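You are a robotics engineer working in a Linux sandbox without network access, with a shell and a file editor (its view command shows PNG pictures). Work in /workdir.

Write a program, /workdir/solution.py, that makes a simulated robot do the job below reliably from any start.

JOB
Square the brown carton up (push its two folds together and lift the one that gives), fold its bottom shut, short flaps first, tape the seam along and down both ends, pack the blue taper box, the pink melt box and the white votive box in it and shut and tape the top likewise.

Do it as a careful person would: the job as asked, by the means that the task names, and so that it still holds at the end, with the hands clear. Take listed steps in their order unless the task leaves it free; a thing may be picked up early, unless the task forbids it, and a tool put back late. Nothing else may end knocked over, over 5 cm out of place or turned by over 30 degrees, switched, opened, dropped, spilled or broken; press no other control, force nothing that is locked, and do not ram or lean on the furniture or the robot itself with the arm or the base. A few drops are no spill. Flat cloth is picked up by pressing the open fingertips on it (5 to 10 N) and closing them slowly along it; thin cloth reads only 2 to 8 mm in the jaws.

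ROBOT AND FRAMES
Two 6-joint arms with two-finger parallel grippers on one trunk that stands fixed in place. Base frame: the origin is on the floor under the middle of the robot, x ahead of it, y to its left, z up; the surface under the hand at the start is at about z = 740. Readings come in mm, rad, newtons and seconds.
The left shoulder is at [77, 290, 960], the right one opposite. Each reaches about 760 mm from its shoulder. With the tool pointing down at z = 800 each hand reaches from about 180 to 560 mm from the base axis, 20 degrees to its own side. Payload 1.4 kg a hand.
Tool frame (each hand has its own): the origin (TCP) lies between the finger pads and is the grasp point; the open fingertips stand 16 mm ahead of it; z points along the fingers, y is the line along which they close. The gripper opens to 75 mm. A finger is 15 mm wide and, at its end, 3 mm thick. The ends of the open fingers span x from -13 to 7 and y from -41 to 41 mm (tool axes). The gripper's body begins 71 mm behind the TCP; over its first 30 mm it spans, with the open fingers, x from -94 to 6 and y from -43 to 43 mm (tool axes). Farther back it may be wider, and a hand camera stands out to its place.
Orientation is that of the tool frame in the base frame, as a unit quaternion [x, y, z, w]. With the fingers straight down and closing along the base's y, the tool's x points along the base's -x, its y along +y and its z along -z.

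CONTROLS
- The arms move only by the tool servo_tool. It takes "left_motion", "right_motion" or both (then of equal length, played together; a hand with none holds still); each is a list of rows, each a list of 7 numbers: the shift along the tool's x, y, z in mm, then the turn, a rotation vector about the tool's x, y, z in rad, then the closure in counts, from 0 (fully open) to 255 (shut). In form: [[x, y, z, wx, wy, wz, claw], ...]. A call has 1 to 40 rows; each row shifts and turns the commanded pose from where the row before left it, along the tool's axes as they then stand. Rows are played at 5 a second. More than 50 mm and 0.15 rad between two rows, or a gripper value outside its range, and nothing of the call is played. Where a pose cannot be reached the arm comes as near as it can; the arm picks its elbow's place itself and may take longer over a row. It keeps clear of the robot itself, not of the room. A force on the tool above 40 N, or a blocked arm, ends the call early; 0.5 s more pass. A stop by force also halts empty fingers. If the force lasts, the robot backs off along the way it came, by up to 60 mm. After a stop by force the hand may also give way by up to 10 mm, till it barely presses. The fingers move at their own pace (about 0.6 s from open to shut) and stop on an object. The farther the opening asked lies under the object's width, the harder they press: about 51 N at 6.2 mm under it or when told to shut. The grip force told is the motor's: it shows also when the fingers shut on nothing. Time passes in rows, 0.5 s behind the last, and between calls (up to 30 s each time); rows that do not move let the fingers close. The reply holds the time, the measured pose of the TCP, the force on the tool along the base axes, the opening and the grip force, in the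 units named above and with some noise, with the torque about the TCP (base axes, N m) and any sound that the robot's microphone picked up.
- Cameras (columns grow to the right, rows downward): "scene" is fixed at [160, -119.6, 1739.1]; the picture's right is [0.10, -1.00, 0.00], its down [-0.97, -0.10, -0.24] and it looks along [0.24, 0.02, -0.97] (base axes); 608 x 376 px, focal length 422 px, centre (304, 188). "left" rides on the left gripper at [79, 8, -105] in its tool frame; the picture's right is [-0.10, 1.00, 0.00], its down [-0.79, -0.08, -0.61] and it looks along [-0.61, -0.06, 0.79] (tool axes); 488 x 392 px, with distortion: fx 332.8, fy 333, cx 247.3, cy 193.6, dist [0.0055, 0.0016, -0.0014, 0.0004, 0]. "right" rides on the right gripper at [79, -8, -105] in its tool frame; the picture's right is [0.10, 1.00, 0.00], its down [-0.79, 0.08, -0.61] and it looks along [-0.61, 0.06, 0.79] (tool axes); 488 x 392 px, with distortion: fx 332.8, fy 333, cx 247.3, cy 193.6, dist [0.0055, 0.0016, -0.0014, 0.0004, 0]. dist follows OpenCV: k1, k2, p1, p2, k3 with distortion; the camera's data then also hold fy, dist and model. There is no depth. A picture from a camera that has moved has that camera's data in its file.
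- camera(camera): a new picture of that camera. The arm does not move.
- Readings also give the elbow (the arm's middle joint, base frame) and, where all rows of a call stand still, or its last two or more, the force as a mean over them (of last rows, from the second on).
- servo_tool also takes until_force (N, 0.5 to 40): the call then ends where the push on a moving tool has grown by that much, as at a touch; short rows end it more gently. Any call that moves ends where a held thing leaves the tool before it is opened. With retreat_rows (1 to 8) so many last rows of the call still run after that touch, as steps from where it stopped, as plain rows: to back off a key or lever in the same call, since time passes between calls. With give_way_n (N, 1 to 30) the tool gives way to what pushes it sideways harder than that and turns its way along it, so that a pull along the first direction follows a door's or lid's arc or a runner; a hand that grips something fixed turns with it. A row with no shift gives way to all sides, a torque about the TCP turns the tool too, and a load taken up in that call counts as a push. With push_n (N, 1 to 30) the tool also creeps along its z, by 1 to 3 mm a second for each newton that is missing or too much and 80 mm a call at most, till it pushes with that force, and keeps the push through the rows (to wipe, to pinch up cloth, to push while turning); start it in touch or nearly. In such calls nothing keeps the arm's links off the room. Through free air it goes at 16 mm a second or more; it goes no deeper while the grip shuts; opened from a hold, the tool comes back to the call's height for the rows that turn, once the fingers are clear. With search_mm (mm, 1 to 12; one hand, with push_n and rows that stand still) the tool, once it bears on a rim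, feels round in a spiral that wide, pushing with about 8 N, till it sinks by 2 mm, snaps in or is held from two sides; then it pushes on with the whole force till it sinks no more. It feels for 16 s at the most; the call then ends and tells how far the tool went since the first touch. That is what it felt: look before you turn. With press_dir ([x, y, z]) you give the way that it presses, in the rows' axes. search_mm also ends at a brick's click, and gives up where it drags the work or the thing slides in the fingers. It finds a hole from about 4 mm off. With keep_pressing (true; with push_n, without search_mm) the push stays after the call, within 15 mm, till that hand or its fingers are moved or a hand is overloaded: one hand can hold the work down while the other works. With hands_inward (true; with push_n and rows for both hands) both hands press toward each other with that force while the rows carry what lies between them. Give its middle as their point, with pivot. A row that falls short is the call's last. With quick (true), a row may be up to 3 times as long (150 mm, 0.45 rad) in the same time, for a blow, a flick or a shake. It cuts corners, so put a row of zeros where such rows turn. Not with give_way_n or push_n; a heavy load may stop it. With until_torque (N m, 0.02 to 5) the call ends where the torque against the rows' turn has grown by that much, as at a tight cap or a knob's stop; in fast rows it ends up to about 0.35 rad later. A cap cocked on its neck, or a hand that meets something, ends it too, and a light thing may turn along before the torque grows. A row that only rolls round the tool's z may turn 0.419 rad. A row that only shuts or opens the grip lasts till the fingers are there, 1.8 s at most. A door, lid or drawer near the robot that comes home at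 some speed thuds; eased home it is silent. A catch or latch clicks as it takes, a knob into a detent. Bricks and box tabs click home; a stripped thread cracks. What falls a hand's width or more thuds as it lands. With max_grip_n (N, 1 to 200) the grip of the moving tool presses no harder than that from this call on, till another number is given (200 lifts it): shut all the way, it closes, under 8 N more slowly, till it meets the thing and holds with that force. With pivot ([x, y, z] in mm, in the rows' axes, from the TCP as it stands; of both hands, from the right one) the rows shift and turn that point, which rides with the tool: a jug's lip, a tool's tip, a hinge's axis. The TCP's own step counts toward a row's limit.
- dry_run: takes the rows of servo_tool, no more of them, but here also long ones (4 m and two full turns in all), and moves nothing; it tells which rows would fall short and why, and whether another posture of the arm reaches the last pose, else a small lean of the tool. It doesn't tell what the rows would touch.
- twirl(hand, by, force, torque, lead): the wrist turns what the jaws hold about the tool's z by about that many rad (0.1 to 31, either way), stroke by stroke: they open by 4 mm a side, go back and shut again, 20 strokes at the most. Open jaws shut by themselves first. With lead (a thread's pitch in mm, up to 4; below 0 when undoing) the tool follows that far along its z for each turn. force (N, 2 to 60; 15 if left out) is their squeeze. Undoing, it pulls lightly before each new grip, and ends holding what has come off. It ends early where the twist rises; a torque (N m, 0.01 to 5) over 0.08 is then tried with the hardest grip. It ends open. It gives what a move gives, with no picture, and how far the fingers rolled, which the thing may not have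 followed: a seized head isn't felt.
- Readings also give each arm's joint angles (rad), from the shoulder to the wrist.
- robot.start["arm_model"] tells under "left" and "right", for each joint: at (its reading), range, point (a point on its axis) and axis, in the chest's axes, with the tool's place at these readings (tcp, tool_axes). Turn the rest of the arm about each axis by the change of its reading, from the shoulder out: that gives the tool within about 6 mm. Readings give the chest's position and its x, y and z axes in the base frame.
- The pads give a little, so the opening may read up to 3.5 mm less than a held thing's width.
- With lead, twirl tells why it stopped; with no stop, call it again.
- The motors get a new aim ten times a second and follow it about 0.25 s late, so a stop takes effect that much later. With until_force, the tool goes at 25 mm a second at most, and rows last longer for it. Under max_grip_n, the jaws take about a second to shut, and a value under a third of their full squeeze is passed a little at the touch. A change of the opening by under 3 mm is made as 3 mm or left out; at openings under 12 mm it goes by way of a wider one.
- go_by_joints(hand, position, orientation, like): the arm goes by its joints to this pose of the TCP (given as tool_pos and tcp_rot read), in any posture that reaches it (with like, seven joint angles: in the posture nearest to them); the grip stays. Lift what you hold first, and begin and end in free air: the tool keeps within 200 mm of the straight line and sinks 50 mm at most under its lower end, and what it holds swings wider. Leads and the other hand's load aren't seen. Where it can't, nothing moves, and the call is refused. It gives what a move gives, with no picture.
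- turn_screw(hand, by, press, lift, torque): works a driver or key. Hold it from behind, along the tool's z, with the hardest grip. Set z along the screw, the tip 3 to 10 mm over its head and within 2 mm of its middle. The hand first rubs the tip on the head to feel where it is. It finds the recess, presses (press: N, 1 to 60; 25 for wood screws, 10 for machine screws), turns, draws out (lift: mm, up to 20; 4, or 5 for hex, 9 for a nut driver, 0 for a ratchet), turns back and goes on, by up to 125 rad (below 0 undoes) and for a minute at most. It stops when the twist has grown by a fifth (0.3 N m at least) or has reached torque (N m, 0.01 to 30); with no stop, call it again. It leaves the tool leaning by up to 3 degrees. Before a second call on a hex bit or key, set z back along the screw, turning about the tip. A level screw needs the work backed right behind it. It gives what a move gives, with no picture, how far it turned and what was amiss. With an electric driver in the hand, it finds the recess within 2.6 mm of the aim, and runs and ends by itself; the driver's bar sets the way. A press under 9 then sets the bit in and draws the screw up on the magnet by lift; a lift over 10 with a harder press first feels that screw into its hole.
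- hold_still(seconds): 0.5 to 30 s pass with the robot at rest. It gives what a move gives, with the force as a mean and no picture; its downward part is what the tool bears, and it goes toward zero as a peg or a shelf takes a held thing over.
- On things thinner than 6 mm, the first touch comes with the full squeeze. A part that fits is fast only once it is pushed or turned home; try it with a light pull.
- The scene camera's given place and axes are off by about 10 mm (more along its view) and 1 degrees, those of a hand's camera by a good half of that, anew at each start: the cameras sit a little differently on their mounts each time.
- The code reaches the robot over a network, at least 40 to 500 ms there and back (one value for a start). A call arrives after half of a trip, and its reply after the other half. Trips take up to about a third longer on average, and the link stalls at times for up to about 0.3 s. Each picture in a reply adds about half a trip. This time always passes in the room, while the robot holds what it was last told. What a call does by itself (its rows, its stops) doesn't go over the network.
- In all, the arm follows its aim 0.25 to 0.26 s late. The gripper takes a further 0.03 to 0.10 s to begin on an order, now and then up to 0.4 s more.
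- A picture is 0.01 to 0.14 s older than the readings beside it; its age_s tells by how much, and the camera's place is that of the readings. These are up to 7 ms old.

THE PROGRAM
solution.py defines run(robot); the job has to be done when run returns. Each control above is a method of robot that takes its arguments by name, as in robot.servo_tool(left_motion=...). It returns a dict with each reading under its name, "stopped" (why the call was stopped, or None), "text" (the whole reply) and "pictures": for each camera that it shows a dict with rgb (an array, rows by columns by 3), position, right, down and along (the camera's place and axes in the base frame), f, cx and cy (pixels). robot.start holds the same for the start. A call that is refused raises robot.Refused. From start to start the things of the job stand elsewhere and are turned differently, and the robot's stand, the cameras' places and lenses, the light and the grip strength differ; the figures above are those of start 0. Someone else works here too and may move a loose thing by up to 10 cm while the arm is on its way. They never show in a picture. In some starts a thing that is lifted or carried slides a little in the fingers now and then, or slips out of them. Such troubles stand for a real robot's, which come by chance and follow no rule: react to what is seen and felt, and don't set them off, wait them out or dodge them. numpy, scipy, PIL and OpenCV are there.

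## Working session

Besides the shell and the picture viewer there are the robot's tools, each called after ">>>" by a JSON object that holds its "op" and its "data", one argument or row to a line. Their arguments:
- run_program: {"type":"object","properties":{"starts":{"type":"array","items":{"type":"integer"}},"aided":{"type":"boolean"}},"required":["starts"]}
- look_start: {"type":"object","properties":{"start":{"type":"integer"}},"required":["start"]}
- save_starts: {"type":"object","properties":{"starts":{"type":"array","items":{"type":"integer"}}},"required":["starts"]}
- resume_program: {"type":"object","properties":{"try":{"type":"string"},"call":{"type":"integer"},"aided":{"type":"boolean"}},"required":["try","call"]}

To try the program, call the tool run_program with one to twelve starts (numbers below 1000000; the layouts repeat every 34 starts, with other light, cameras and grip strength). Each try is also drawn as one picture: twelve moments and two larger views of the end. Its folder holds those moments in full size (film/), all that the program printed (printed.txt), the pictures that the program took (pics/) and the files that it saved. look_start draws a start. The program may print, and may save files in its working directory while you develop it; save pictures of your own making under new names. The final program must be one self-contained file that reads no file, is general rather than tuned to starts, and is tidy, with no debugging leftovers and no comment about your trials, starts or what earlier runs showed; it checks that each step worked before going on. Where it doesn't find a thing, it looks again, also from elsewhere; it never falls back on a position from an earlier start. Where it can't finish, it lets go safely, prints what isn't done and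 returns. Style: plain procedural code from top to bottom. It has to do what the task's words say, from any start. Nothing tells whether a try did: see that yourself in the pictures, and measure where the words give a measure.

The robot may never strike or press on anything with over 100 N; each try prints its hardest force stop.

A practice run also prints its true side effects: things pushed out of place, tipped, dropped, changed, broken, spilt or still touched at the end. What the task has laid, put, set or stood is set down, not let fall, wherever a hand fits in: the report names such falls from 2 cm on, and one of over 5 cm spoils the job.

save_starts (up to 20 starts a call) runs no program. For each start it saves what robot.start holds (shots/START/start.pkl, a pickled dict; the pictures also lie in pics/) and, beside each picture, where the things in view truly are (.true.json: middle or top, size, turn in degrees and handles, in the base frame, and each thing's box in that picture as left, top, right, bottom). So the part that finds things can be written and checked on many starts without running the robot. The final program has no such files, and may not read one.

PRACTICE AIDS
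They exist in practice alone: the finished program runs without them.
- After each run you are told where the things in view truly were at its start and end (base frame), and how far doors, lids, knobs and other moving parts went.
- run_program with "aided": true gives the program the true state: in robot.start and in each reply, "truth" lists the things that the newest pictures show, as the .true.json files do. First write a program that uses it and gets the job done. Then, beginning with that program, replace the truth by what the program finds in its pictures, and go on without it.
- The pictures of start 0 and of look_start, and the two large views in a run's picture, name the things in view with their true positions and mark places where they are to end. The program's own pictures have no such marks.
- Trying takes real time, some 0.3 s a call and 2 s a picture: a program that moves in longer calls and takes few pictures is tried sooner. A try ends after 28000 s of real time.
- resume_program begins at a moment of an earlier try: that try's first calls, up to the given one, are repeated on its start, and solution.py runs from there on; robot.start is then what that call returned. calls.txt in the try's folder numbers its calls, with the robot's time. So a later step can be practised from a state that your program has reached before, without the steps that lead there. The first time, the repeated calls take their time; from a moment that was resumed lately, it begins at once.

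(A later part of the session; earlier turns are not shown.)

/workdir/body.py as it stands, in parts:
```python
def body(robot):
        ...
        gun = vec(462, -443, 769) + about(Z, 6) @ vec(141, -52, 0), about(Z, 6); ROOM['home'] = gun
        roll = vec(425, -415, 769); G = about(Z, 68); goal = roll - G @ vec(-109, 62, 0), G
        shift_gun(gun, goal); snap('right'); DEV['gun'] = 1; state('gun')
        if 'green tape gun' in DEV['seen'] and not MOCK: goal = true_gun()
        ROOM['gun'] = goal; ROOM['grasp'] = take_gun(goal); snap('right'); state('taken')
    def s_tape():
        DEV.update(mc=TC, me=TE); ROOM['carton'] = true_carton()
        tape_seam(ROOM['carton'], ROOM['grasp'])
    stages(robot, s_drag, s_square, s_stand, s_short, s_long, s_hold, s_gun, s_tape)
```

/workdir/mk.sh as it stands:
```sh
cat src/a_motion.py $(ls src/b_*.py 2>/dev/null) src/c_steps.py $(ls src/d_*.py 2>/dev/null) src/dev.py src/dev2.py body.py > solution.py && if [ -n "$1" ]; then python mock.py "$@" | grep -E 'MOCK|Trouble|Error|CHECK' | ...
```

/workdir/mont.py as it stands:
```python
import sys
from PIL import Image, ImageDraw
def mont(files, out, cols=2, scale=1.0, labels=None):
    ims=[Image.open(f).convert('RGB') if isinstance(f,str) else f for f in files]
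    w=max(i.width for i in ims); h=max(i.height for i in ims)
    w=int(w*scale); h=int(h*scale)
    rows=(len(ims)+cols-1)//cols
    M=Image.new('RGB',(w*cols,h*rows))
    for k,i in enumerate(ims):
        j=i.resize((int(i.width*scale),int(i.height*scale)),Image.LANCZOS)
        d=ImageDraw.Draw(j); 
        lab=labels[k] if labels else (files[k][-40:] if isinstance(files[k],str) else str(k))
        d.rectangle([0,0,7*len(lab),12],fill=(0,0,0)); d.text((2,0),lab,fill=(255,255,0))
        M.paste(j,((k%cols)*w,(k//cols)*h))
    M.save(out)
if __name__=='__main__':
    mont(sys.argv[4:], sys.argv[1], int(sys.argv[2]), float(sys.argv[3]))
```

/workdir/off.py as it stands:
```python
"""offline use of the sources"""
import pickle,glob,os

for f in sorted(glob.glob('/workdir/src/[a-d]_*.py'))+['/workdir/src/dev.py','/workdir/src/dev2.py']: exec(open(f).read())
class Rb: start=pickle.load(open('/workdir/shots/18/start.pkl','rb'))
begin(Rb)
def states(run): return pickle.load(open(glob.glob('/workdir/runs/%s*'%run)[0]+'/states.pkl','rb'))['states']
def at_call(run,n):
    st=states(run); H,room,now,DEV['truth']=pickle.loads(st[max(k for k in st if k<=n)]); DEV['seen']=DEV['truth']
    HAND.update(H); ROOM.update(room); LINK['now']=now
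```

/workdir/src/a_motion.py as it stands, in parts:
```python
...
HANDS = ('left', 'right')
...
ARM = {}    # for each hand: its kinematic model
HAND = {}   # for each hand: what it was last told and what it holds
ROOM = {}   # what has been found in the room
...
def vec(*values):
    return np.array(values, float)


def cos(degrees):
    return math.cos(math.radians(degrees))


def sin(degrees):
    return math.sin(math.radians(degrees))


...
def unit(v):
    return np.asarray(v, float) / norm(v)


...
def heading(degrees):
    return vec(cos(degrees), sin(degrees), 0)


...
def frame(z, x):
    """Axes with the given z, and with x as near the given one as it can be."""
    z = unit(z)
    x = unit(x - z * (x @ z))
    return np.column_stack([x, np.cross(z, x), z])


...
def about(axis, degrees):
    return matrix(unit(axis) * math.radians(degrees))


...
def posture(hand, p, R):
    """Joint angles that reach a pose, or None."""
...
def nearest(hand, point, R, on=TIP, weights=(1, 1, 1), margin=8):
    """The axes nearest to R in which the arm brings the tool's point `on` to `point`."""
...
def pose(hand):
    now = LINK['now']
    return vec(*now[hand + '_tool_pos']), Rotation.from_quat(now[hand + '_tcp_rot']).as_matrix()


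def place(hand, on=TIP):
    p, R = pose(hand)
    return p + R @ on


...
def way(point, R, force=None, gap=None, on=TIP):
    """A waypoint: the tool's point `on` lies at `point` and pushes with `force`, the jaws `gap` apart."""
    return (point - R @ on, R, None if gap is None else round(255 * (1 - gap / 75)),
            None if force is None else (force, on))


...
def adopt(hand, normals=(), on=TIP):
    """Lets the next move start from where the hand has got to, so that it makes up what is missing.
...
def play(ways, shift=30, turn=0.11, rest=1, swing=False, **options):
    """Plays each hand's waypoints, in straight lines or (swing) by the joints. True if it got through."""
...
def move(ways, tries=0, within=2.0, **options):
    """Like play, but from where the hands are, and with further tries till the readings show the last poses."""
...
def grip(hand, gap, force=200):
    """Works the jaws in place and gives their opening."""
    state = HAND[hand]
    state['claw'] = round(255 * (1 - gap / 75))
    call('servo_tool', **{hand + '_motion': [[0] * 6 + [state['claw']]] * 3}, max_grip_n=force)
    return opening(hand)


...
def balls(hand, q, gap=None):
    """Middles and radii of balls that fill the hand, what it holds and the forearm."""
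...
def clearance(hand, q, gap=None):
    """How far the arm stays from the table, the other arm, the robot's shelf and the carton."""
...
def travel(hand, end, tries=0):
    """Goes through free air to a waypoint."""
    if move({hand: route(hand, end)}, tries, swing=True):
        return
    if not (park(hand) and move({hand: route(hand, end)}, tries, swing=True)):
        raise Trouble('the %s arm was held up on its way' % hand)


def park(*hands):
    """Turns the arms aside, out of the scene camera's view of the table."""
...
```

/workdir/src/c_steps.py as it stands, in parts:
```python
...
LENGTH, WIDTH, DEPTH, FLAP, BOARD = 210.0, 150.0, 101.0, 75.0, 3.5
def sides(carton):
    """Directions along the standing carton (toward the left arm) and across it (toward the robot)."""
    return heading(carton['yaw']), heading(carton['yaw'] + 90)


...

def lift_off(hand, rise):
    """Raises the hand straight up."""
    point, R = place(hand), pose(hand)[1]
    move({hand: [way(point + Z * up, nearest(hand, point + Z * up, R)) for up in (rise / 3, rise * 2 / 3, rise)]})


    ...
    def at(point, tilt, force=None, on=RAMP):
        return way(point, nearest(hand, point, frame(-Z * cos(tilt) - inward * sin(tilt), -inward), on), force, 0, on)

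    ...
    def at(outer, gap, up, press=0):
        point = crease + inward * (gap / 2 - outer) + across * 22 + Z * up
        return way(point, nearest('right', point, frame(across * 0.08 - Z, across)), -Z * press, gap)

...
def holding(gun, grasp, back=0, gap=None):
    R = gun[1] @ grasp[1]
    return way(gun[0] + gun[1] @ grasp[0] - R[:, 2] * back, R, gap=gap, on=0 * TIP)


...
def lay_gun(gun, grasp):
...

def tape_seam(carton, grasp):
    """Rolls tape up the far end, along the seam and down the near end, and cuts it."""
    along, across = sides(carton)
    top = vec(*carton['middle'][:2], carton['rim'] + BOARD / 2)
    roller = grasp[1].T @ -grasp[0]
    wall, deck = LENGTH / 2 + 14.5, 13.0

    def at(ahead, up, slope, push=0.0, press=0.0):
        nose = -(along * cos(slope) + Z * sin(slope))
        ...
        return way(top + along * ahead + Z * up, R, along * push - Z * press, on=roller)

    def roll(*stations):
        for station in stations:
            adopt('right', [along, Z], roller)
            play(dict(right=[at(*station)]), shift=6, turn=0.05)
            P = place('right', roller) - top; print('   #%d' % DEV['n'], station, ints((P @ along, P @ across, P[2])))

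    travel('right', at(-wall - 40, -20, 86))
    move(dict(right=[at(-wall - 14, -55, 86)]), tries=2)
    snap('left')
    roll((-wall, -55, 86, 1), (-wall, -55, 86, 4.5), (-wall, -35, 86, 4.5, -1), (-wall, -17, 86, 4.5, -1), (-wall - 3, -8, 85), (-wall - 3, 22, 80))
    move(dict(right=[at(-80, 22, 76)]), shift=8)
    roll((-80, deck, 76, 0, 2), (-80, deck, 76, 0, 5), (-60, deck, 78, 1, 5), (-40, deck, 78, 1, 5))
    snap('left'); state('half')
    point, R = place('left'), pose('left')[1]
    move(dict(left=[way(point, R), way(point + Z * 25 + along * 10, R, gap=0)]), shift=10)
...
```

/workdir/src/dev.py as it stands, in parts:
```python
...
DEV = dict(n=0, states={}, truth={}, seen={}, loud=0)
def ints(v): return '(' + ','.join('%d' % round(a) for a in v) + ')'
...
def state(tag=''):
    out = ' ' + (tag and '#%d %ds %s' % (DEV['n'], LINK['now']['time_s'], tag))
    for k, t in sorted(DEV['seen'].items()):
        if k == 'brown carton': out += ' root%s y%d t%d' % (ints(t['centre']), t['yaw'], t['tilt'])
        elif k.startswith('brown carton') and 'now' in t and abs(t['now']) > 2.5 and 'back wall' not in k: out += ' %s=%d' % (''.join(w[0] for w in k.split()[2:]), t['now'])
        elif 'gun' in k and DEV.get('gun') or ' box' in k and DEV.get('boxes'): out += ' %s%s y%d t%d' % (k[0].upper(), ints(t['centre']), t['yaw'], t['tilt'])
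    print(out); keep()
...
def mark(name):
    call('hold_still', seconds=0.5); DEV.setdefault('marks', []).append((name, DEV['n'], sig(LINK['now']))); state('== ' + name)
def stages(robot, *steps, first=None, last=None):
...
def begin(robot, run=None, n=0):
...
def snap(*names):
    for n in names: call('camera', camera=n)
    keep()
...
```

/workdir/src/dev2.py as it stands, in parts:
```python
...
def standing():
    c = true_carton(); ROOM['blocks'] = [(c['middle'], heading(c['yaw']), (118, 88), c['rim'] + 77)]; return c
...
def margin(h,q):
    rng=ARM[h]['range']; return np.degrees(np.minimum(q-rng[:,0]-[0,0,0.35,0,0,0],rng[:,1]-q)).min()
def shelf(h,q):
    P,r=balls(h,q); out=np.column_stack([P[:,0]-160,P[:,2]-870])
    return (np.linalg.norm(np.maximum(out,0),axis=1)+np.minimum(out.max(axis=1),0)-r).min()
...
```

View /workdir/view/m.png

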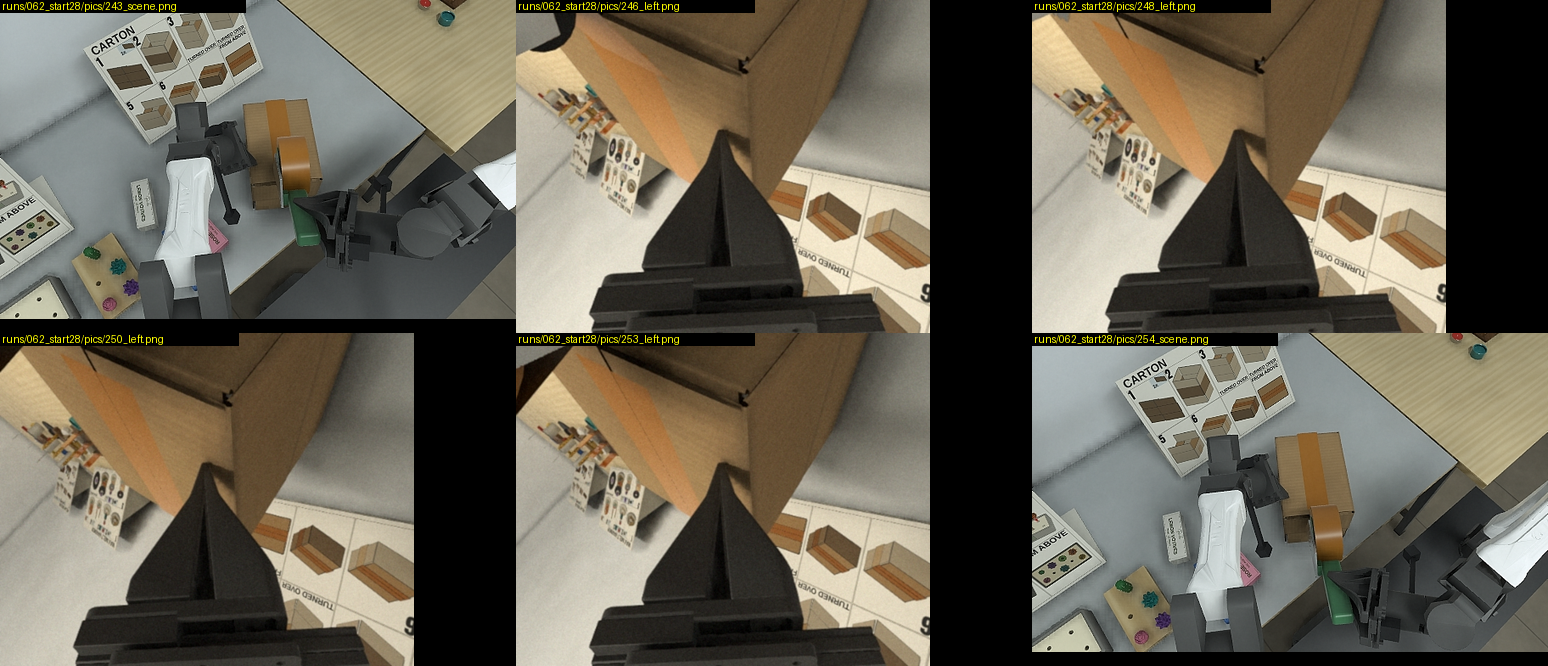

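```bash
cd /workdir && cat >> src/dev2.py <<'E'
def peek(hand, target, frm, dist=260):
    """camera of hand looks at target from direction frm"""
    cam = vec(79, 8 if hand == 'left' else -8, -105); look = unit(vec(-0.61, 0, 0.79)); best = None
    for roll in range(0, 360, 30):
        z = -unit(frm); C = frame(z, np.cross(z, Z) + 1e-3 * X) @ about(Z, roll); R = C @ frame(look, X).T
        p = target + unit(frm) * dist - R @ cam; q = posture(hand, p, R)
        if q is not None and clearance(hand, q) > 15 and (best is None or margin(hand, q) > best[0]): best = margin(hand, q), p, R
    if best is None: return print('no peek')
    travel(hand, best[1:]); snap(hand)
E
python - <<'E'
s=open('/workdir/body.py').read()
s=s.replace("    stages(robot,","""    def end():
        c = ROOM['carton']; along, across = sides(c); p, R = pose('right')
        move(dict(right=[(p + along * 25, R), (p + along * 25 + Z * 100, R)]), shift=10); lift_off('left', 60); snap('scene')
        park('left'); lay_gun(ROOM['gun'], ROOM['grasp']); park(); snap('scene')
        top = vec(*c['middle'][:2], c['rim'])
        peek('left', top + along * 105 - Z * 30, along + Z * 0.8 - across * 0.3); park()
        peek('right', top - along * 105 - Z * 30, -along + Z * 0.9 + across * 0.6); park()
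    stages(robot,""").replace("s_gun, s_tape)","s_gun, s_tape, end)")
open('/workdir/body.py','w').write(s)
E
sh mk.sh 062_start28 216
```

```text
CHECK #216 apart 20 shelf 91 margin 32 end:936
MOCK END, time 512
```

>>> {"op": "resume_program", "data": {
  "try": "062_start28",
  "call": 216,
  "aided": true
}}

```text
start 28: the program ran to its end; ended at 520 s after 18 calls; force stops 0; side effects: none; picture: runs/063_start28/film.png
truly, at the start (base frame, mm): brown carton middle [408.0, -63.0, 742.0], turned -90.0 degrees; blue taper box middle [382.0, 196.0, 753.0], turned -5.0 degrees; brown carton inside top [363.0, -63.0, 818.0], turned -90.0 degrees; pink melt box middle [396.0, 113.0, 757.0], turned -6.0 degrees; white votive box middle [555.0, 207.0, 760.0], turned 157.0 degrees; brown carton front bottom flap middle [319.0, -64.0, 742.0], turned to 0.0 degrees (shut 90.0, open 0.0); brown carton left bottom flap middle [322.0, -33.0, 748.0], turned to 0.0 degrees (shut 90.0, open 0.0); brown carton left wall middle [407.0, -33.0, 748.0], turned to 2.0 degrees (shut 90.0, open 0.0); brown carton back bottom flap middle [319.0, -213.0, 751.0], turned to 0.0 degrees (shut 90.0, open 0.0); purple wax rosette middle [398.0, 336.0, 766.0], turned 132.0 degrees; brown carton back wall middle [408.0, -213.0, 751.0], turned to 178.0 degrees (shut 90.0, open 0.0); teal wax rosette middle [458.0, 336.0, 766.0], turned -154.0 degrees; pink wax bloom middle [398.0, 394.0, 766.0], turned 95.0 degrees; brown carton left top flap middle [492.0, -33.0, 748.0], turned to 0.0 degrees (shut 90.0, open 0.0); brown carton front top flap middle [496.0, -63.0, 742.0], turned to 0.0 degrees (shut 90.0, open 0.0); plant board middle [458.0, 365.0, 750.0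], turned -90.0 degrees
truly, at the end (base frame, mm): brown carton middle [460.0, -56.0, 866.0], turned 148.0 degrees; blue taper box middle [382.0, 196.0, 753.0], turned -5.0 degrees; brown carton inside top [420.0, -122.0, 911.0], turned 148.0 degrees; pink melt box middle [393.0, 125.0, 757.0], turned 4.0 degrees; white votive box middle [555.0, 207.0, 760.0], turned 157.0 degrees; pink wax bloom middle [398.0, 394.0, 766.0], turned 95.0 degrees; green tape gun middle [422.0, -445.0, 769.0], turned 70.0 degrees; concrete candle trough middle [478.0, 590.0, 763.0], turned -90.0 degrees; purple wax rosette middle [398.0, 336.0, 766.0], turned 132.0 degrees
truly, parts that move: brown carton front bottom flap turns from 90 (shut) to 0 (open) degrees: 0 at the start, -1.4 to 90.3 on the way, 90.3 at the end; brown carton left bottom flap turns from 90 (shut) to 0 (open) degrees: 0 at the start, 0 to 91.1 on the way, 90 at the end; brown carton left wall turns from 90 (shut) to 0 (open) degrees: 2 at the start, 2 to 89.6 on the way, 89.2 at the end; brown carton back bottom flap turns from 90 (shut) to 0 (open) degrees: 0 at the start, -6.3 to 90.3 on the way, 90 at the end; brown carton back wall turns from 90 (shut) to 0 (open) degrees: 178 at the start, 90.4 to 178 on the way, 90.8 at the end; brown carton left top flap turns from 90 (shut) to 0 (open) degrees: 0 at the start, 0 to 0.2 on the way, 0.2 at the end; brown carton front top flap turns from 90 (shut) to 0 (open) degrees: 0 at the start, -3.1 to 5 on the way, 1.7 at the end; brown carton right bottom flap turns from 90 (shut) to 0 (open) degrees: 88.8 at the start, 88.6 to 90.2 on the way, 90 at the end
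resumed (np.float64(2.0), '062_start28', 'end', 216)
   #217 heard: snap
   #221 right hand out of reach, approached as far as the arm can: row 8 (row 8: the arm would meet the robot's body; short by 5.0 mm and 0.0 rad)
no peek
 #234 519s == end root(460,-56,866) y148 t90
```

```bash
cd /workdir && ls runs/063_start28/pics | tail; python mont.py view/m.png 3 1 $(ls runs/063_start28/pics/*.png | tail -3)
```

```text
262_scene.json
262_scene.png
274_scene.json
274_scene.png
276_left.json
276_left.png
```

View /workdir/view/m.png

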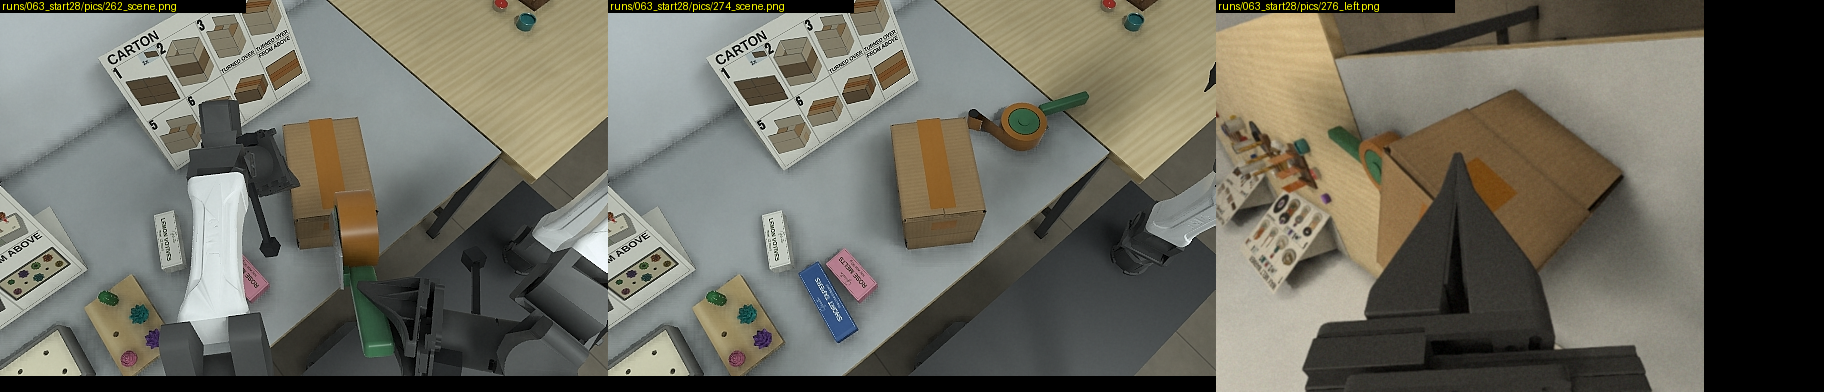

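```bash
cd /workdir && cp body.py body_main.py && python - <<'E'
s=open('/workdir/src/c_steps.py').read()
s=s.replace("def tape_seam(carton, grasp):","def tape_seam(carton, grasp, only=False):").replace("    travel('right', at(-wall - 40, -20, 86))","    if only: return at, roll\n    travel('right', at(-wall - 40, -20, 86))")
open('/workdir/src/c_steps.py','w').write(s)
E
cat > body.py <<'E'
def body(robot):
    begin(robot, '062', 204); c = ROOM['carton']; at, roll = tape_seam(c, ROOM['grasp'], True); wall = 119.5; along, across = sides(c)
    roll((99, 13, 40, 0, 4)); snap('left')
    roll((104, 22, 38))
    for station in ((wall + 8, 20, 36), (wall + 6, -14, 34)):
        move(dict(right=[at(*station)]), shift=8); state(str(station))
    roll((wall, -14, 34, -2), (wall, -14, 34, -4.5)); snap('left')
    roll((wall, -30, 34, -4.5, 1), (wall, -48, 34, -4.5, 1)); snap('left', 'scene')
    for slope in (42, 50, 56): roll((wall, -48, slope, -4.5))
    p, R = pose('right')
    move(dict(right=[(p + along * 20, R)]), shift=10); state('away')
    move(dict(right=[(p + along * 25 + Z * 100, R)]), shift=10); lift_off('left', 60); park('left')
    travel('right', (ROOM['gun'][0] + Z * 300 - Y * 100, holding(ROOM['gun'], ROOM['grasp'])[1]))
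    top = vec(*c['middle'][:2], c['rim']); snap('scene'); grip('left', 75)
    peek('left', top + along * 105 - Z * 10, along + Z * 0.8 - across * 0.3)
E
sh mk.sh 062 204
```

```text
CHECK #212 apart 22 shelf 112 margin 29 roll:744
CHECK #213 apart 20 shelf 98 margin 29 roll:744
CHECK #216 apart 19 shelf 100 margin 29 roll:744
CHECK #218 apart 23 shelf 125 margin 34 roll:744
CHECK #219 apart 4 shelf 149 margin 37 body:912
CHECK #220 apart 18 shelf 124 margin 39 body:913
route:390 <- travel:414 <- body:914 <- run:844 Trouble('a pose is out of reach')
MOCK END, time 486
```

>>> {"op": "resume_program", "data": {
  "try": "062_start28",
  "call": 204,
  "aided": true
}}

```text
start 28: the program ran to its end; ended at 488 s after 19 calls; force stops 0; side effects: tape gun is still touched; picture: runs/064_start28/film.png
truly, at the start (base frame, mm): brown carton middle [408.0, -63.0, 742.0], turned -90.0 degrees; blue taper box middle [382.0, 196.0, 753.0], turned -5.0 degrees; brown carton inside top [363.0, -63.0, 818.0], turned -90.0 degrees; pink melt box middle [396.0, 113.0, 757.0], turned -6.0 degrees; white votive box middle [555.0, 207.0, 760.0], turned 157.0 degrees; brown carton front bottom flap middle [319.0, -64.0, 742.0], turned to 0.0 degrees (shut 90.0, open 0.0); brown carton left bottom flap middle [322.0, -33.0, 748.0], turned to 0.0 degrees (shut 90.0, open 0.0); brown carton left wall middle [407.0, -33.0, 748.0], turned to 2.0 degrees (shut 90.0, open 0.0); brown carton back bottom flap middle [319.0, -213.0, 751.0], turned to 0.0 degrees (shut 90.0, open 0.0); purple wax rosette middle [398.0, 336.0, 766.0], turned 132.0 degrees; brown carton back wall middle [408.0, -213.0, 751.0], turned to 178.0 degrees (shut 90.0, open 0.0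); teal wax rosette middle [458.0, 336.0, 766.0], turned -154.0 degrees; pink wax bloom middle [398.0, 394.0, 766.0], turned 95.0 degrees; brown carton left top flap middle [492.0, -33.0, 748.0], turned to 0.0 degrees (shut 90.0, open 0.0); brown carton front top flap middle [496.0, -63.0, 742.0], turned to 0.0 degrees (shut 90.0, open 0.0); plant board middle [458.0, 365.0, 750.0], turned -90.0 degrees
truly, at the end (base frame, mm): brown carton middle [460.0, -59.0, 866.0], turned 148.0 degrees; blue taper box middle [382.0, 196.0, 753.0], turned -5.0 degrees; brown carton inside top [419.0, -124.0, 911.0], turned 148.0 degrees; pink melt box middle [393.0, 125.0, 757.0], turned 4.0 degrees; white votive box middle [555.0, 207.0, 760.0], turned 157.0 degrees; green tape gun middle [326.0, -54.0, 1128.0], turned -42.0 degrees; brown carton right bottom flap middle [360.0, -87.0, 913.0], turned to 90.0 degrees (shut 90.0, open 0.0); brown carton front bottom flap middle [440.0, -91.0, 917.0], turned to 90.3 degrees (shut 90.0, open 0.0); brown carton back bottom flap middle [397.0, -156.0, 917.0], turned to 90.1 degrees (shut 90.0, open 0.0); brown carton right wall middle [328.0, -67.0, 866.0], turned to 89.2 degrees (shut 90.0, open 0.0); brown carton left bottom flap middle [477.0, -159.0, 913.0], turned to 90.0 degrees (shut 90.0, open 0.0); brown carton back wall middle [377.0, -188.0, 866.0], turned to 90.8 degrees (shut 90.0, open 0.0); pink wax bloom middle [398.0, 394.0, 766.0], turned 95.0 degrees; brown carton right top flap middle [328.0, -67.0, 782.0], turned to 0.1 degrees (shut 90.0, open 0.0); yellow wax bloom middle [398.0, 786.0, 766.0], turned -53.0 degrees; concrete candle trough middle [478.0, 590.0, 763.0], turned -90.0 degrees
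truly, parts that move: brown carton front bottom flap turns from 90 (shut) to 0 (open) degrees: 0 at the start, -1.4 to 90.3 on the way, 90.3 at the end; brown carton left bottom flap turns from 90 (shut) to 0 (open) degrees: 0 at the start, 0 to 91.1 on the way, 90 at the end; brown carton left wall turns from 90 (shut) to 0 (open) degrees: 2 at the start, 2 to 89.6 on the way, 89.2 at the end; brown carton back bottom flap turns from 90 (shut) to 0 (open) degrees: 0 at the start, -6.3 to 90.3 on the way, 90.1 at the end; brown carton back wall turns from 90 (shut) to 0 (open) degrees: 178 at the start, 90.4 to 178 on the way, 90.8 at the end; brown carton left top flap turns from 90 (shut) to 0 (open) degrees: 0 at the start, 0 to 0.2 on the way, 0.2 at the end; brown carton front top flap turns from 90 (shut) to 0 (open) degrees: 0 at the start, -3.1 to 5 on the way, 1.2 at the end; brown carton right bottom flap turns from 90 (shut) to 0 (open) degrees: 88.8 at the start, 88.6 to 90.2 on the way, 90 at the end
   #205 (99, 13, 40, 0, 4) (98,-4,6)
   #207 (104, 22, 38) (98,1,23)
 #208 460s (127.5, 20, 36) root(460,-64,866) y147 t90 bbf=90 fbf=90 lbf=90 rbf=90 rw=89
 #209 462s (125.5, -14, 34) root(460,-64,866) y147 t90 bbf=90 fbf=90 lbf=90 rbf=90 rw=89
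   #210 heard: rip
   #210 (119.5, -14, 34, -2) (113,2,-1)
   #211 heard: rip
   #211 (119.5, -14, 34, -4.5) (89,18,5)
   #213 (119.5, -30, 34, -4.5, 1) (68,17,4)
   #214 heard: rip
   #214 (119.5, -48, 34, -4.5, 1) (57,-1,3)
   #217 heard: rip
   #217 (119.5, -48, 42, -4.5) (47,-16,6)
   #218 (119.5, -48, 50, -4.5) (45,-17,8)
   #219 (119.5, -48, 56, -4.5) (47,-10,9)
   #220 heard: rip
 #220 476s away root(461,-63,866) y147 t90 bbf=90 fbf=90 lbf=90 rbf=90 rw=89
route:390 <- travel:414 <- body:914 <- run:844 Trouble('a pose is out of reach')
```

```bash
cd /workdir && cat > body.py <<'E'
def body(robot):
    begin(robot, '062', 204); c = ROOM['carton']; at, roll = tape_seam(c, ROOM['grasp'], True); wall = 119.5; along, across = sides(c)
    roll((99, 13, 40, 0, 4)); snap('left')
    roll((104, 20, 38))
    for station in ((wall + 8, 16, 36), (wall + 6, -28, 34)):
        move(dict(right=[at(*station)]), shift=8); state(str(station))
    roll((wall, -28, 34, -2, 0.5), (wall, -30, 34, -4.5, 1)); snap('left')
    roll((wall, -44, 34, -4.5, 1), (wall, -58, 34, -4.5, 1)); snap('left', 'scene')
    for slope in (42, 50): roll((wall, -58, slope, -4.5))
    p, R = pose('right')
    move(dict(right=[(p + along * 20, R)]), shift=10); state('away')
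    move(dict(right=[(p + along * 25 + Z * 100, R)]), shift=10); lift_off('left', 60); park('left')
    p, R = holding(ROOM['gun'], ROOM['grasp'])[:2]; travel('right', (p + Z * 70, R))
    top = vec(*c['middle'][:2], c['rim']); snap('scene'); grip('left', 75)
    peek('left', top + along * 105 - Z * 10, along + Z * 0.8 - across * 0.3)
E
sh mk.sh 062 204
```

```text
CHECK #208 apart 22 shelf 110 margin 33 body:907
CHECK #209 apart 23 shelf 111 margin 32 roll:744
CHECK #210 apart 22 shelf 108 margin 32 roll:744
CHECK #212 apart 20 shelf 101 margin 30 roll:744
CHECK #213 apart 19 shelf 88 margin 28 roll:744
CHECK #216 apart 19 shelf 90 margin 28 roll:744
CHECK #217 apart 24 shelf 102 margin 30 roll:744
CHECK #218 apart 5 shelf 127 margin 31 body:912
CHECK #219 apart 15 shelf 125 margin 34 body:913
CHECK #220 apart 24 shelf 179 margin 44 lift_off:618
MOCK END, time 501
```

>>> {"op": "resume_program", "data": {
  "try": "062_start28",
  "call": 204,
  "aided": true
}}

```text
start 28: the program ran to its end; ended at 504 s after 24 calls; force stops 0; side effects: tape gun is still touched; picture: runs/065_start28/film.png
truly, at the start (base frame, mm): brown carton middle [408.0, -63.0, 742.0], turned -90.0 degrees; blue taper box middle [382.0, 196.0, 753.0], turned -5.0 degrees; brown carton inside top [363.0, -63.0, 818.0], turned -90.0 degrees; pink melt box middle [396.0, 113.0, 757.0], turned -6.0 degrees; white votive box middle [555.0, 207.0, 760.0], turned 157.0 degrees; brown carton front bottom flap middle [319.0, -64.0, 742.0], turned to 0.0 degrees (shut 90.0, open 0.0); brown carton left bottom flap middle [322.0, -33.0, 748.0], turned to 0.0 degrees (shut 90.0, open 0.0); brown carton left wall middle [407.0, -33.0, 748.0], turned to 2.0 degrees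 (shut 90.0, open 0.0); brown carton back bottom flap middle [319.0, -213.0, 751.0], turned to 0.0 degrees (shut 90.0, open 0.0); purple wax rosette middle [398.0, 336.0, 766.0], turned 132.0 degrees; brown carton back wall middle [408.0, -213.0, 751.0], turned to 178.0 degrees (shut 90.0, open 0.0); teal wax rosette middle [458.0, 336.0, 766.0], turned -154.0 degrees; pink wax bloom middle [398.0, 394.0, 766.0], turned 95.0 degrees; brown carton left top flap middle [492.0, -33.0, 748.0], turned to 0.0 degrees (shut 90.0, open 0.0); brown carton front top flap middle [496.0, -63.0, 742.0], turned to 0.0 degrees (shut 90.0, open 0.0); plant board middle [458.0, 365.0, 750.0], turned -90.0 degrees
truly, at the end (base frame, mm): brown carton middle [461.0, -58.0, 866.0], turned 148.0 degrees; blue taper box middle [382.0, 196.0, 753.0], turned -5.0 degrees; brown carton inside top [420.0, -123.0, 911.0], turned 148.0 degrees; pink melt box middle [393.0, 125.0, 757.0], turned 4.0 degrees; white votive box middle [555.0, 207.0, 760.0], turned 157.0 degrees; green tape gun middle [414.0, -445.0, 835.0], turned 69.0 degrees; brown carton right bottom flap middle [361.0, -87.0, 913.0], turned to 90.0 degrees (shut 90.0, open 0.0); brown carton right wall middle [329.0, -66.0, 866.0], turned to 89.2 degrees (shut 90.0, open 0.0); brown carton front bottom flap middle [441.0, -90.0, 917.0], turned to 90.3 degrees (shut 90.0, open 0.0); brown carton back bottom flap middle [398.0, -155.0, 917.0], turned to 90.0 degrees (shut 90.0, open 0.0); brown carton right top flap middle [329.0, -66.0, 782.0], turned to 0.1 degrees (shut 90.0, open 0.0); brown carton back wall middle [378.0, -187.0, 866.0], turned to 90.8 degrees (shut 90.0, open 0.0); brown carton left bottom flap middle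 [478.0, -158.0, 913.0], turned to 90.0 degrees (shut 90.0, open 0.0); brown carton front top flap middle [460.0, -58.0, 778.0], turned to 1.4 degrees (shut 90.0, open 0.0); brown carton back top flap middle [379.0, -187.0, 778.0], turned to 0.7 degrees (shut 90.0, open 0.0); purple wax rosette middle [398.0, 336.0, 766.0], turned 132.0 degrees
truly, parts that move: brown carton front bottom flap turns from 90 (shut) to 0 (open) degrees: 0 at the start, 0 to 90.3 on the way, 90.3 at the end; brown carton left bottom flap turns from 90 (shut) to 0 (open) degrees: 0 at the start, 0 to 90 on the way, 90 at the end; brown carton left wall turns from 90 (shut) to 0 (open) degrees: 2 at the start, 2 to 2 on the way, 2 at the end; brown carton back bottom flap turns from 90 (shut) to 0 (open) degrees: 0 at the start, 0 to 90.1 on the way, 90 at the end; brown carton back wall turns from 90 (shut) to 0 (open) degrees: 178 at the start, 90.8 to 178 on the way, 90.8 at the end; brown carton left top flap turns from 90 (shut) to 0 (open) degrees: 0 at the start, 0 to 0 on the way, 0 at the end; brown carton front top flap turns from 90 (shut) to 0 (open) degrees: 0 at the start, -0.1 to 1.4 on the way, 1.4 at the end; brown carton right bottom flap turns from 90 (shut) to 0 (open) degrees: 90.1 at the start, 90 to 90.1 on the way, 90 at the end
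   #205 (99, 13, 40, 0, 4) (99,-4,6)
   #207 (104, 20, 38) (100,-2,21)
 #208 460s (127.5, 16, 36) root(460,-64,866) y147 t90 bbf=90 fbf=90 lbf=90 rbf=90 rw=89
 #209 462s (125.5, -28, 34) root(460,-64,866) y147 t90 bbf=90 fbf=90 lbf=90 rbf=90 rw=89
   #210 (119.5, -28, 34, -2, 0.5) (121,1,-24)
   #211 heard: rip
   #211 (119.5, -30, 34, -4.5, 1) (120,1,-28)
   #213 (119.5, -44, 34, -4.5, 1) (120,1,-40)
   #214 heard: rip
   #214 (119.5, -58, 34, -4.5, 1) (120,-1,-55)
   #217 (119.5, -58, 42, -4.5) (120,-2,-54)
   #218 (119.5, -58, 50, -4.5) (120,-1,-53)
 #219 474s away root(461,-63,866) y147 t90 bbf=90 fbf=90 lbf=90 rbf=90 rw=89
   #220 heard: snap
```

```bash
cd /workdir && python mont.py view/m.png 3 1 $(ls runs/065_start28/pics/*.png | tail -3)
```

```text
(no output)
```

View /workdir/view/m.png

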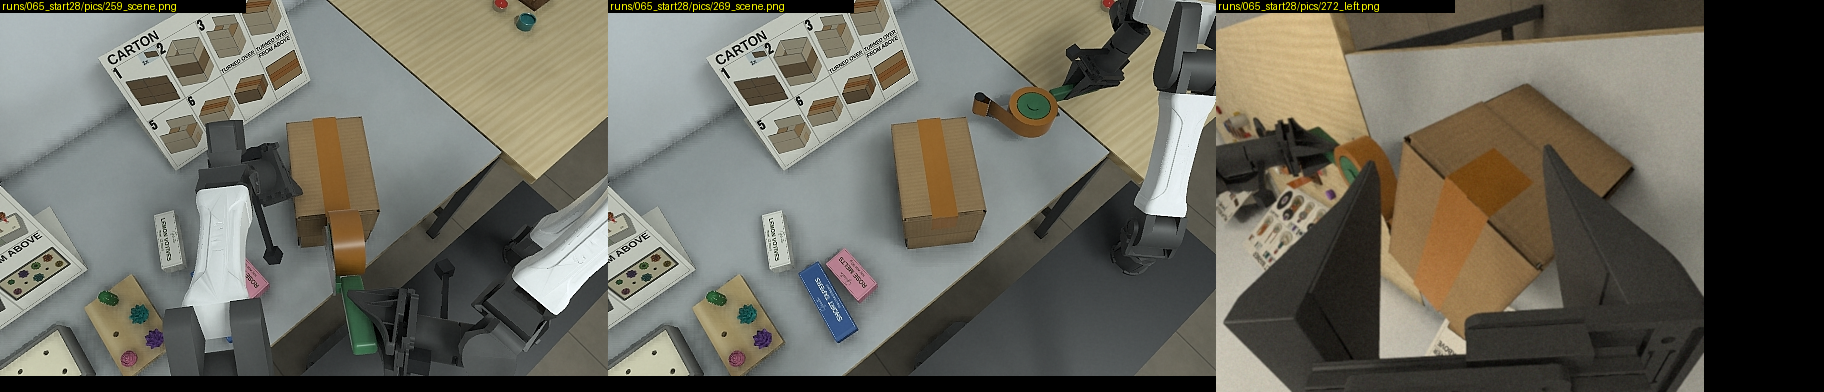

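```bash
cd /workdir && python - <<'E'
s=open('/workdir/src/c_steps.py').read()
s=s.replace('''def lift_off(hand, rise):''','''def turn_over(carton):
    """Nips the carton between two fingertips near its open side and rolls it round them onto its taped side."""
    along, across = sides(carton)

    def nip(ahead, up, out=0, force=0):
        ways = {}
        for hand, outward in (('left', -across), ('right', across)):
            point = carton['middle'] + along * ahead + Z * up + outward * (WIDTH / 2 + BOARD + 2 + out)
            R = nearest(hand, point, frame(-outward * sin(52) - Z * cos(52), along))
            ways[hand] = [way(point, R, -outward * force - Z * force / 12, 0)]
        return ways

    for hand in HANDS:
        travel(hand, nip(25, 100, 40)[hand][0])
    move(nip(25, 70, 14), tries=1)
    play(nip(25, 70, 0, 2), shift=5)
    for ahead, up in ((25, 70), (35, 100), (35, 130), (10, 148), (-20, 150), (-10, 155), (20, 168), (0, 172), (-40, 168), (-65, 155), (-55, 130), (-35, 108)):
        for hand in HANDS:
            adopt(hand, [across])
        play(nip(ahead, up, 0, 6), shift=8); snap('scene'); state(str((ahead, up)))
    play(nip(-35, 108, 0, 0), shift=5)
    move(nip(-35, 115, 35), shift=10)


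def lift_off(hand, rise):''')
open('/workdir/src/c_steps.py','w').write(s)
E
cat > body.py <<'E'
def body(robot):
    begin(robot, '063', 234); DEV.update(mc=(420, -122), me=148)
    c = standing(); ROOM['blocks'] = [(c['middle'], heading(c['yaw']), (110, 80), c['rim'] + 5)]
    turn_over(c); standing(); park(); snap('scene'); mark('turned')
E
sh mk.sh 063 234
```

```text
CHECK #234 apart 454 shelf 153 margin 0 turn_over:628
MOCK: out of reach left [501.   73.9 909.1] 7.696690196014463
MOCK: out of reach left [467.2   5.4 888.5] 4.267561002007571
MOCK: out of reach left [469.5   4.4 868.1] 5.248693898078752
MOCK: out of reach left [469.6   4.4 847.8] 6.162967596239532
MOCK: out of reach left [469.6   4.4 847.8] 6.162967596244745
CHECK #236 apart 181 shelf 34 margin -17 turn_over:629
MOCK: out of reach left [459.5  -8.6 833.3] 3.9856278206012092
MOCK: out of reach left [454.5 -23.1 816.5] 3.3217689564011295
MOCK: out of reach left [454.5 -23.1 816.5] 3.321768956401491
CHECK #237 apart 153 shelf 36 margin -17 turn_over:630
MOCK: out of reach left [450.  -29.2 817.2] 3.279862593981854
MOCK: out of reach left [445.5 -35.3 818. ] 3.2190973083336565
MOCK: out of reach left [440.8 -41.2 818.6] 3.2266870743215232
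MOCK: out of reach left [440.8 -41.2 818.6] 3.226687074320259
CHECK #238 apart 153 shelf 40 margin -17 turn_over:634
plan:263 <- plan:909 <- play:281 <- play:821 <- turn_over:634 <- body:929 <- run:868 Trouble('a pose is out of reach')
MOCK END, time 534
```

>>> {"op": "resume_program", "data": {
  "try": "063_start28",
  "call": 234,
  "aided": true
}}

```text
start 28: the program ran to its end; ended at 536 s after 7 calls; force stops 0; side effects: carton back top is still touched; carton front top is still touched; picture: runs/066_start28/film.png
truly, at the start (base frame, mm): brown carton middle [408.0, -63.0, 742.0], turned -90.0 degrees; blue taper box middle [382.0, 196.0, 753.0], turned -5.0 degrees; brown carton inside top [363.0, -63.0, 818.0], turned -90.0 degrees; pink melt box middle [396.0, 113.0, 757.0], turned -6.0 degrees; white votive box middle [555.0, 207.0, 760.0], turned 157.0 degrees; brown carton front bottom flap middle [319.0, -64.0, 742.0], turned to 0.0 degrees (shut 90.0, open 0.0); brown carton left bottom flap middle [322.0, -33.0, 748.0], turned to 0.0 degrees (shut 90.0, open 0.0); brown carton left wall middle [407.0, -33.0, 748.0], turned to 2.0 degrees (shut 90.0, open 0.0); brown carton back bottom flap middle [319.0, -213.0, 751.0], turned to 0.0 degrees (shut 90.0, open 0.0); purple wax rosette middle [398.0, 336.0, 766.0], turned 132.0 degrees; brown carton back wall middle [408.0, -213.0, 751.0], turned to 178.0 degrees (shut 90.0, open 0.0); teal wax rosette middle [458.0, 336.0, 766.0], turned -154.0 degrees; pink wax bloom middle [398.0, 394.0, 766.0], turned 95.0 degrees; brown carton left top flap middle [492.0, -33.0, 748.0], turned to 0.0 degrees (shut 90.0, open 0.0); brown carton front top flap middle [496.0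, -63.0, 742.0], turned to 0.0 degrees (shut 90.0, open 0.0); plant board middle [458.0, 365.0, 750.0], turned -90.0 degrees
truly, at the end (base frame, mm): brown carton middle [462.0, -53.0, 866.0], turned 149.0 degrees; blue taper box middle [382.0, 196.0, 753.0], turned -5.0 degrees; brown carton inside top [422.0, -119.0, 911.0], turned 149.0 degrees; pink melt box middle [393.0, 125.0, 757.0], turned 4.0 degrees; white votive box middle [555.0, 207.0, 760.0], turned 157.0 degrees; brown carton back top flap middle [381.0, -183.0, 778.0], turned to 0.4 degrees (shut 90.0, open 0.0); brown carton front top flap middle [461.0, -54.0, 778.0], turned to 1.7 degrees (shut 90.0, open 0.0); brown carton back wall middle [381.0, -184.0, 866.0], turned to 90.8 degrees (shut 90.0, open 0.0); brown carton right top flap middle [330.0, -63.0, 782.0], turned to 0.1 degrees (shut 90.0, open 0.0); brown carton back bottom flap middle [401.0, -151.0, 917.0], turned to 90.0 degrees (shut 90.0, open 0.0); brown carton front bottom flap middle [442.0, -85.0, 917.0], turned to 90.3 degrees (shut 90.0, open 0.0); brown carton right wall middle [330.0, -63.0, 866.0], turned to 89.2 degrees (shut 90.0, open 0.0); brown carton right bottom flap middle [362.0, -83.0, 913.0], turned to 90.0 degrees (shut 90.0, open 0.0); brown carton left bottom flap middle [480.0, -153.0, 913.0], turned to 90.0 degrees (shut 90.0, open 0.0); green tape gun middle [422.0, -445.0, 769.0], turned 70.0 degrees; teal wax rosette middle [458.0, 336.0, 766.0], turned -154.0 degrees
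truly, parts that move: brown carton front bottom flap turns from 90 (shut) to 0 (open) degrees: 0 at the start, 0 to 90.3 on the way, 90.3 at the end; brown carton left bottom flap turns from 90 (shut) to 0 (open) degrees: 0 at the start, 0 to 90 on the way, 90 at the end; brown carton left wall turns from 90 (shut) to 0 (open) degrees: 2 at the start, 2 to 2 on the way, 2 at the end; brown carton back bottom flap turns from 90 (shut) to 0 (open) degrees: 0 at the start, 0 to 90 on the way, 90 at the end; brown carton back wall turns from 90 (shut) to 0 (open) degrees: 178 at the start, 90.8 to 178 on the way, 90.8 at the end; brown carton left top flap turns from 90 (shut) to 0 (open) degrees: 0 at the start, 0 to 0 on the way, 0 at the end; brown carton front top flap turns from 90 (shut) to 0 (open) degrees: 0 at the start, 0 to 1.7 on the way, 1.7 at the end; brown carton right bottom flap turns from 90 (shut) to 0 (open) degrees: 90 at the start, 90 to 90 on the way, 90 at the end
 #241 535s (25, 70) root(462,-53,866) y149 t90 bbf=90 fbf=90 lbf=90 rbf=90 rw=89
plan:263 <- play:281 <- play:821 <- turn_over:634 <- body:929 <- run:868 Trouble('a pose is out of reach')
```

```bash
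cd /workdir && cat > t8.py <<'E'
exec(open('off.py').read())
print(np.degrees(ARM['left']['range']).T, ARM['left']['points'])
for c,e in (((420,-122),148),((420,-80),148),((420,-80),165),((420,-40),165),((470,-60),165),((420,-40),180),((470,-40),180)):
  along,across=heading(e),heading(e+90); print(c,e)
  for hand,outw in (('left',-across),('right',across)):
    out=''
    for ah,up in ((25,70),(25,170),(-65,155),(-35,108)):
        p=vec(*c,740)+along*ah+Z*up+outw*80
        R=nearest(hand,p,frame(-outw*sin(52)-Z*cos(52),along)); q=posture(hand,*way(p,R)[:2]); HAND[hand]['claw']=255
        if q is None: out+=' | none'; continue
        P,r=balls(hand,q); gap=((P-p)@outw-r)[[2,3,4,7,8,9,10,11,12,13]].min()
        out+=' | lean %d skew %d gap %d sh %d m %d'%(math.degrees(math.asin(-R[:,2]@outw)),math.degrees(math.asin(R[:,0]@outw)),gap,shelf(hand,q),margin(hand,q))
    print('  ',hand,out)
E
python t8.py
```

```text
[[-148.  -88.    2.  -88.    2. -118.]
 [ 173.  118.  175.   88.  178.  118.]] [[  60.   299.8  919. ]
 [  78.8  293.1  959.9]
 [ 156.4  265.4 1210.7]
 [ 393.3  181.  1191.2]
 [ 431.7  167.4 1117.9]
 [ 395.3  180.9 1081.9]]
(420, -122) 148
   left  | lean 51 skew -3 gap 23 sh 211 m 1 | lean 51 skew -6 gap 24 sh 237 m 3 | lean 49 skew -18 gap 25 sh 224 m -8 | lean 49 skew -12 gap 24 sh 218 m -2
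   right  | lean 51 skew 0 gap 23 sh 41 m 26 | lean 51 skew 0 gap 23 sh 113 m 35 | lean 51 skew 0 gap 23 sh 150 m 40 | lean 51 skew 0 gap 23 sh 103 m 41
(420, -80) 148
   left  | lean 51 skew -2 gap 23 sh 222 m 7 | lean 50 skew -6 gap 23 sh 237 m 7 | lean 48 skew -16 gap 24 sh 236 m -5 | lean 49 skew -11 gap 23 sh 228 m -2
   right  | lean 51 skew 0 gap 23 sh 41 m 24 | lean 51 skew 0 gap 23 sh 113 m 33 | lean 51 skew 0 gap 23 sh 150 m 43 | lean 51 skew 0 gap 23 sh 103 m 40
(420, -80) 165
   left  | lean 52 skew 0 gap 23 sh 170 m 36 | lean 52 skew 0 gap 23 sh 205 m 31 | lean 52 skew -3 gap 24 sh 244 m 1 | lean 52 skew 0 gap 23 sh 234 m 19
   right  | lean 51 skew 0 gap 23 sh 75 m 38 | lean 51 skew 0 gap 23 sh 133 m 38 | lean 51 skew 0 gap 23 sh 189 m 37 | lean 51 skew 0 gap 23 sh 142 m 37
(420, -40) 165
   left  | lean 52 skew 0 gap 23 sh 170 m 36 | lean 52 skew 0 gap 23 sh 205 m 25 | lean 52 skew -3 gap 24 sh 251 m 1 | lean 52 skew 0 gap 23 sh 234 m 21
   right  | lean 51 skew 0 gap 23 sh 75 m 41 | lean 51 skew 0 gap 23 sh 133 m 41 | lean 51 skew 0 gap 23 sh 189 m 39 | lean 51 skew 0 gap 23 sh 142 m 39
(470, -60) 165
   left  | lean 52 skew 0 gap 23 sh 220 m 31 | lean 52 skew 0 gap 23 sh 248 m 12 | lean 52 skew -10 gap 26 sh 247 m -1 | lean 52 skew -4 gap 24 sh 237 m 0
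   right  | lean 51 skew 0 gap 23 sh 124 m 39 | lean 51 skew 0 gap 23 sh 167 m 39 | lean 51 skew 0 gap 23 sh 233 m 38 | lean 51 skew 0 gap 23 sh 189 m 38
(420, -40) 180
   left  | lean 52 skew 0 gap 23 sh 118 m 39 | lean 52 skew 0 gap 23 sh 163 m 39 | lean 52 skew 0 gap 23 sh 230 m 38 | lean 52 skew 0 gap 23 sh 185 m 38
   right  | lean 51 skew 0 gap 23 sh 118 m 36 | lean 51 skew 0 gap 23 sh 163 m 36 | lean 51 skew 0 gap 23 sh 230 m 30 | lean 51 skew 0 gap 23 sh 185 m 36
(470, -40) 180
   left  | lean 52 skew 0 gap 23 sh 168 m 38 | lean 52 skew 0 gap 23 sh 203 m 38 | lean 52 skew 0 gap 23 sh 260 m 17 | lean 52 skew 0 gap 23 sh 234 m 37
   right  | lean 51 skew 0 gap 23 sh 168 m 36 | lean 51 skew 0 gap 23 sh 203 m 35 | lean 51 skew 0 gap 23 sh 265 m 15 | lean 51 skew 0 gap 23 sh 234 m 34
```

```bash
cd /workdir && python - <<'E'
s=open('/workdir/src/c_steps.py').read()
a=s.index("def turn_over"); b=s.index("def lift_off")
s=s[:a]+'''def turn_over(carton, middle):
    """Nips the carton between two fingertips near its open side and rolls it round them onto its taped side."""
    def nip(ahead, up, share=1.0, out=0, force=0):
        yaw = carton['yaw'] + (170 - carton['yaw']) * share
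        ways = {}
        for hand, outward in (('left', heading(yaw - 90)), ('right', heading(yaw + 90))):
            point = (carton['middle'] + (middle - carton['middle']) * share + heading(yaw) * ahead + Z * up
                     + outward * (WIDTH / 2 + BOARD + 2 + out))
            R = nearest(hand, point, frame(-outward * sin(52) - Z * cos(52), heading(yaw)), margin=14)
            ways[hand] = [way(point, R, -outward * force - Z * force / 12, 0)]
        return ways

    for hand in HANDS:
        travel(hand, nip(25, 100, 0, 40)[hand][0])
    move(nip(25, 70, 0, 14), tries=1)
    play(nip(25, 70, 0, 0, 2), shift=5)
    play(nip(25, 70, 0, 0, 6), shift=5)
    for station in ((25, 72, 0.5), (25, 75), (35, 100), (35, 130), (10, 148), (-20, 150), (-5, 155), (25, 168), (5, 172),
                    (-30, 168), (-50, 155), (-45, 130), (-25, 108)):
        for hand in HANDS:
            adopt(hand, [unit(place('left') - place('right'))])
        play(nip(*station, force=6), shift=8); snap('scene'); print(ints(place('left')), ints(place('right')), end=''); state(str(station))
    play(nip(-25, 108), shift=5)
    move(nip(-25, 115, out=35), shift=10)


'''+s[b:]
open('/workdir/src/c_steps.py','w').write(s)
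E
sed -i 's/turn_over(c);/turn_over(c, vec(430, -90, 740));/' body.py; sh mk.sh 063 234
```

```text
MOCK END, time 568
```

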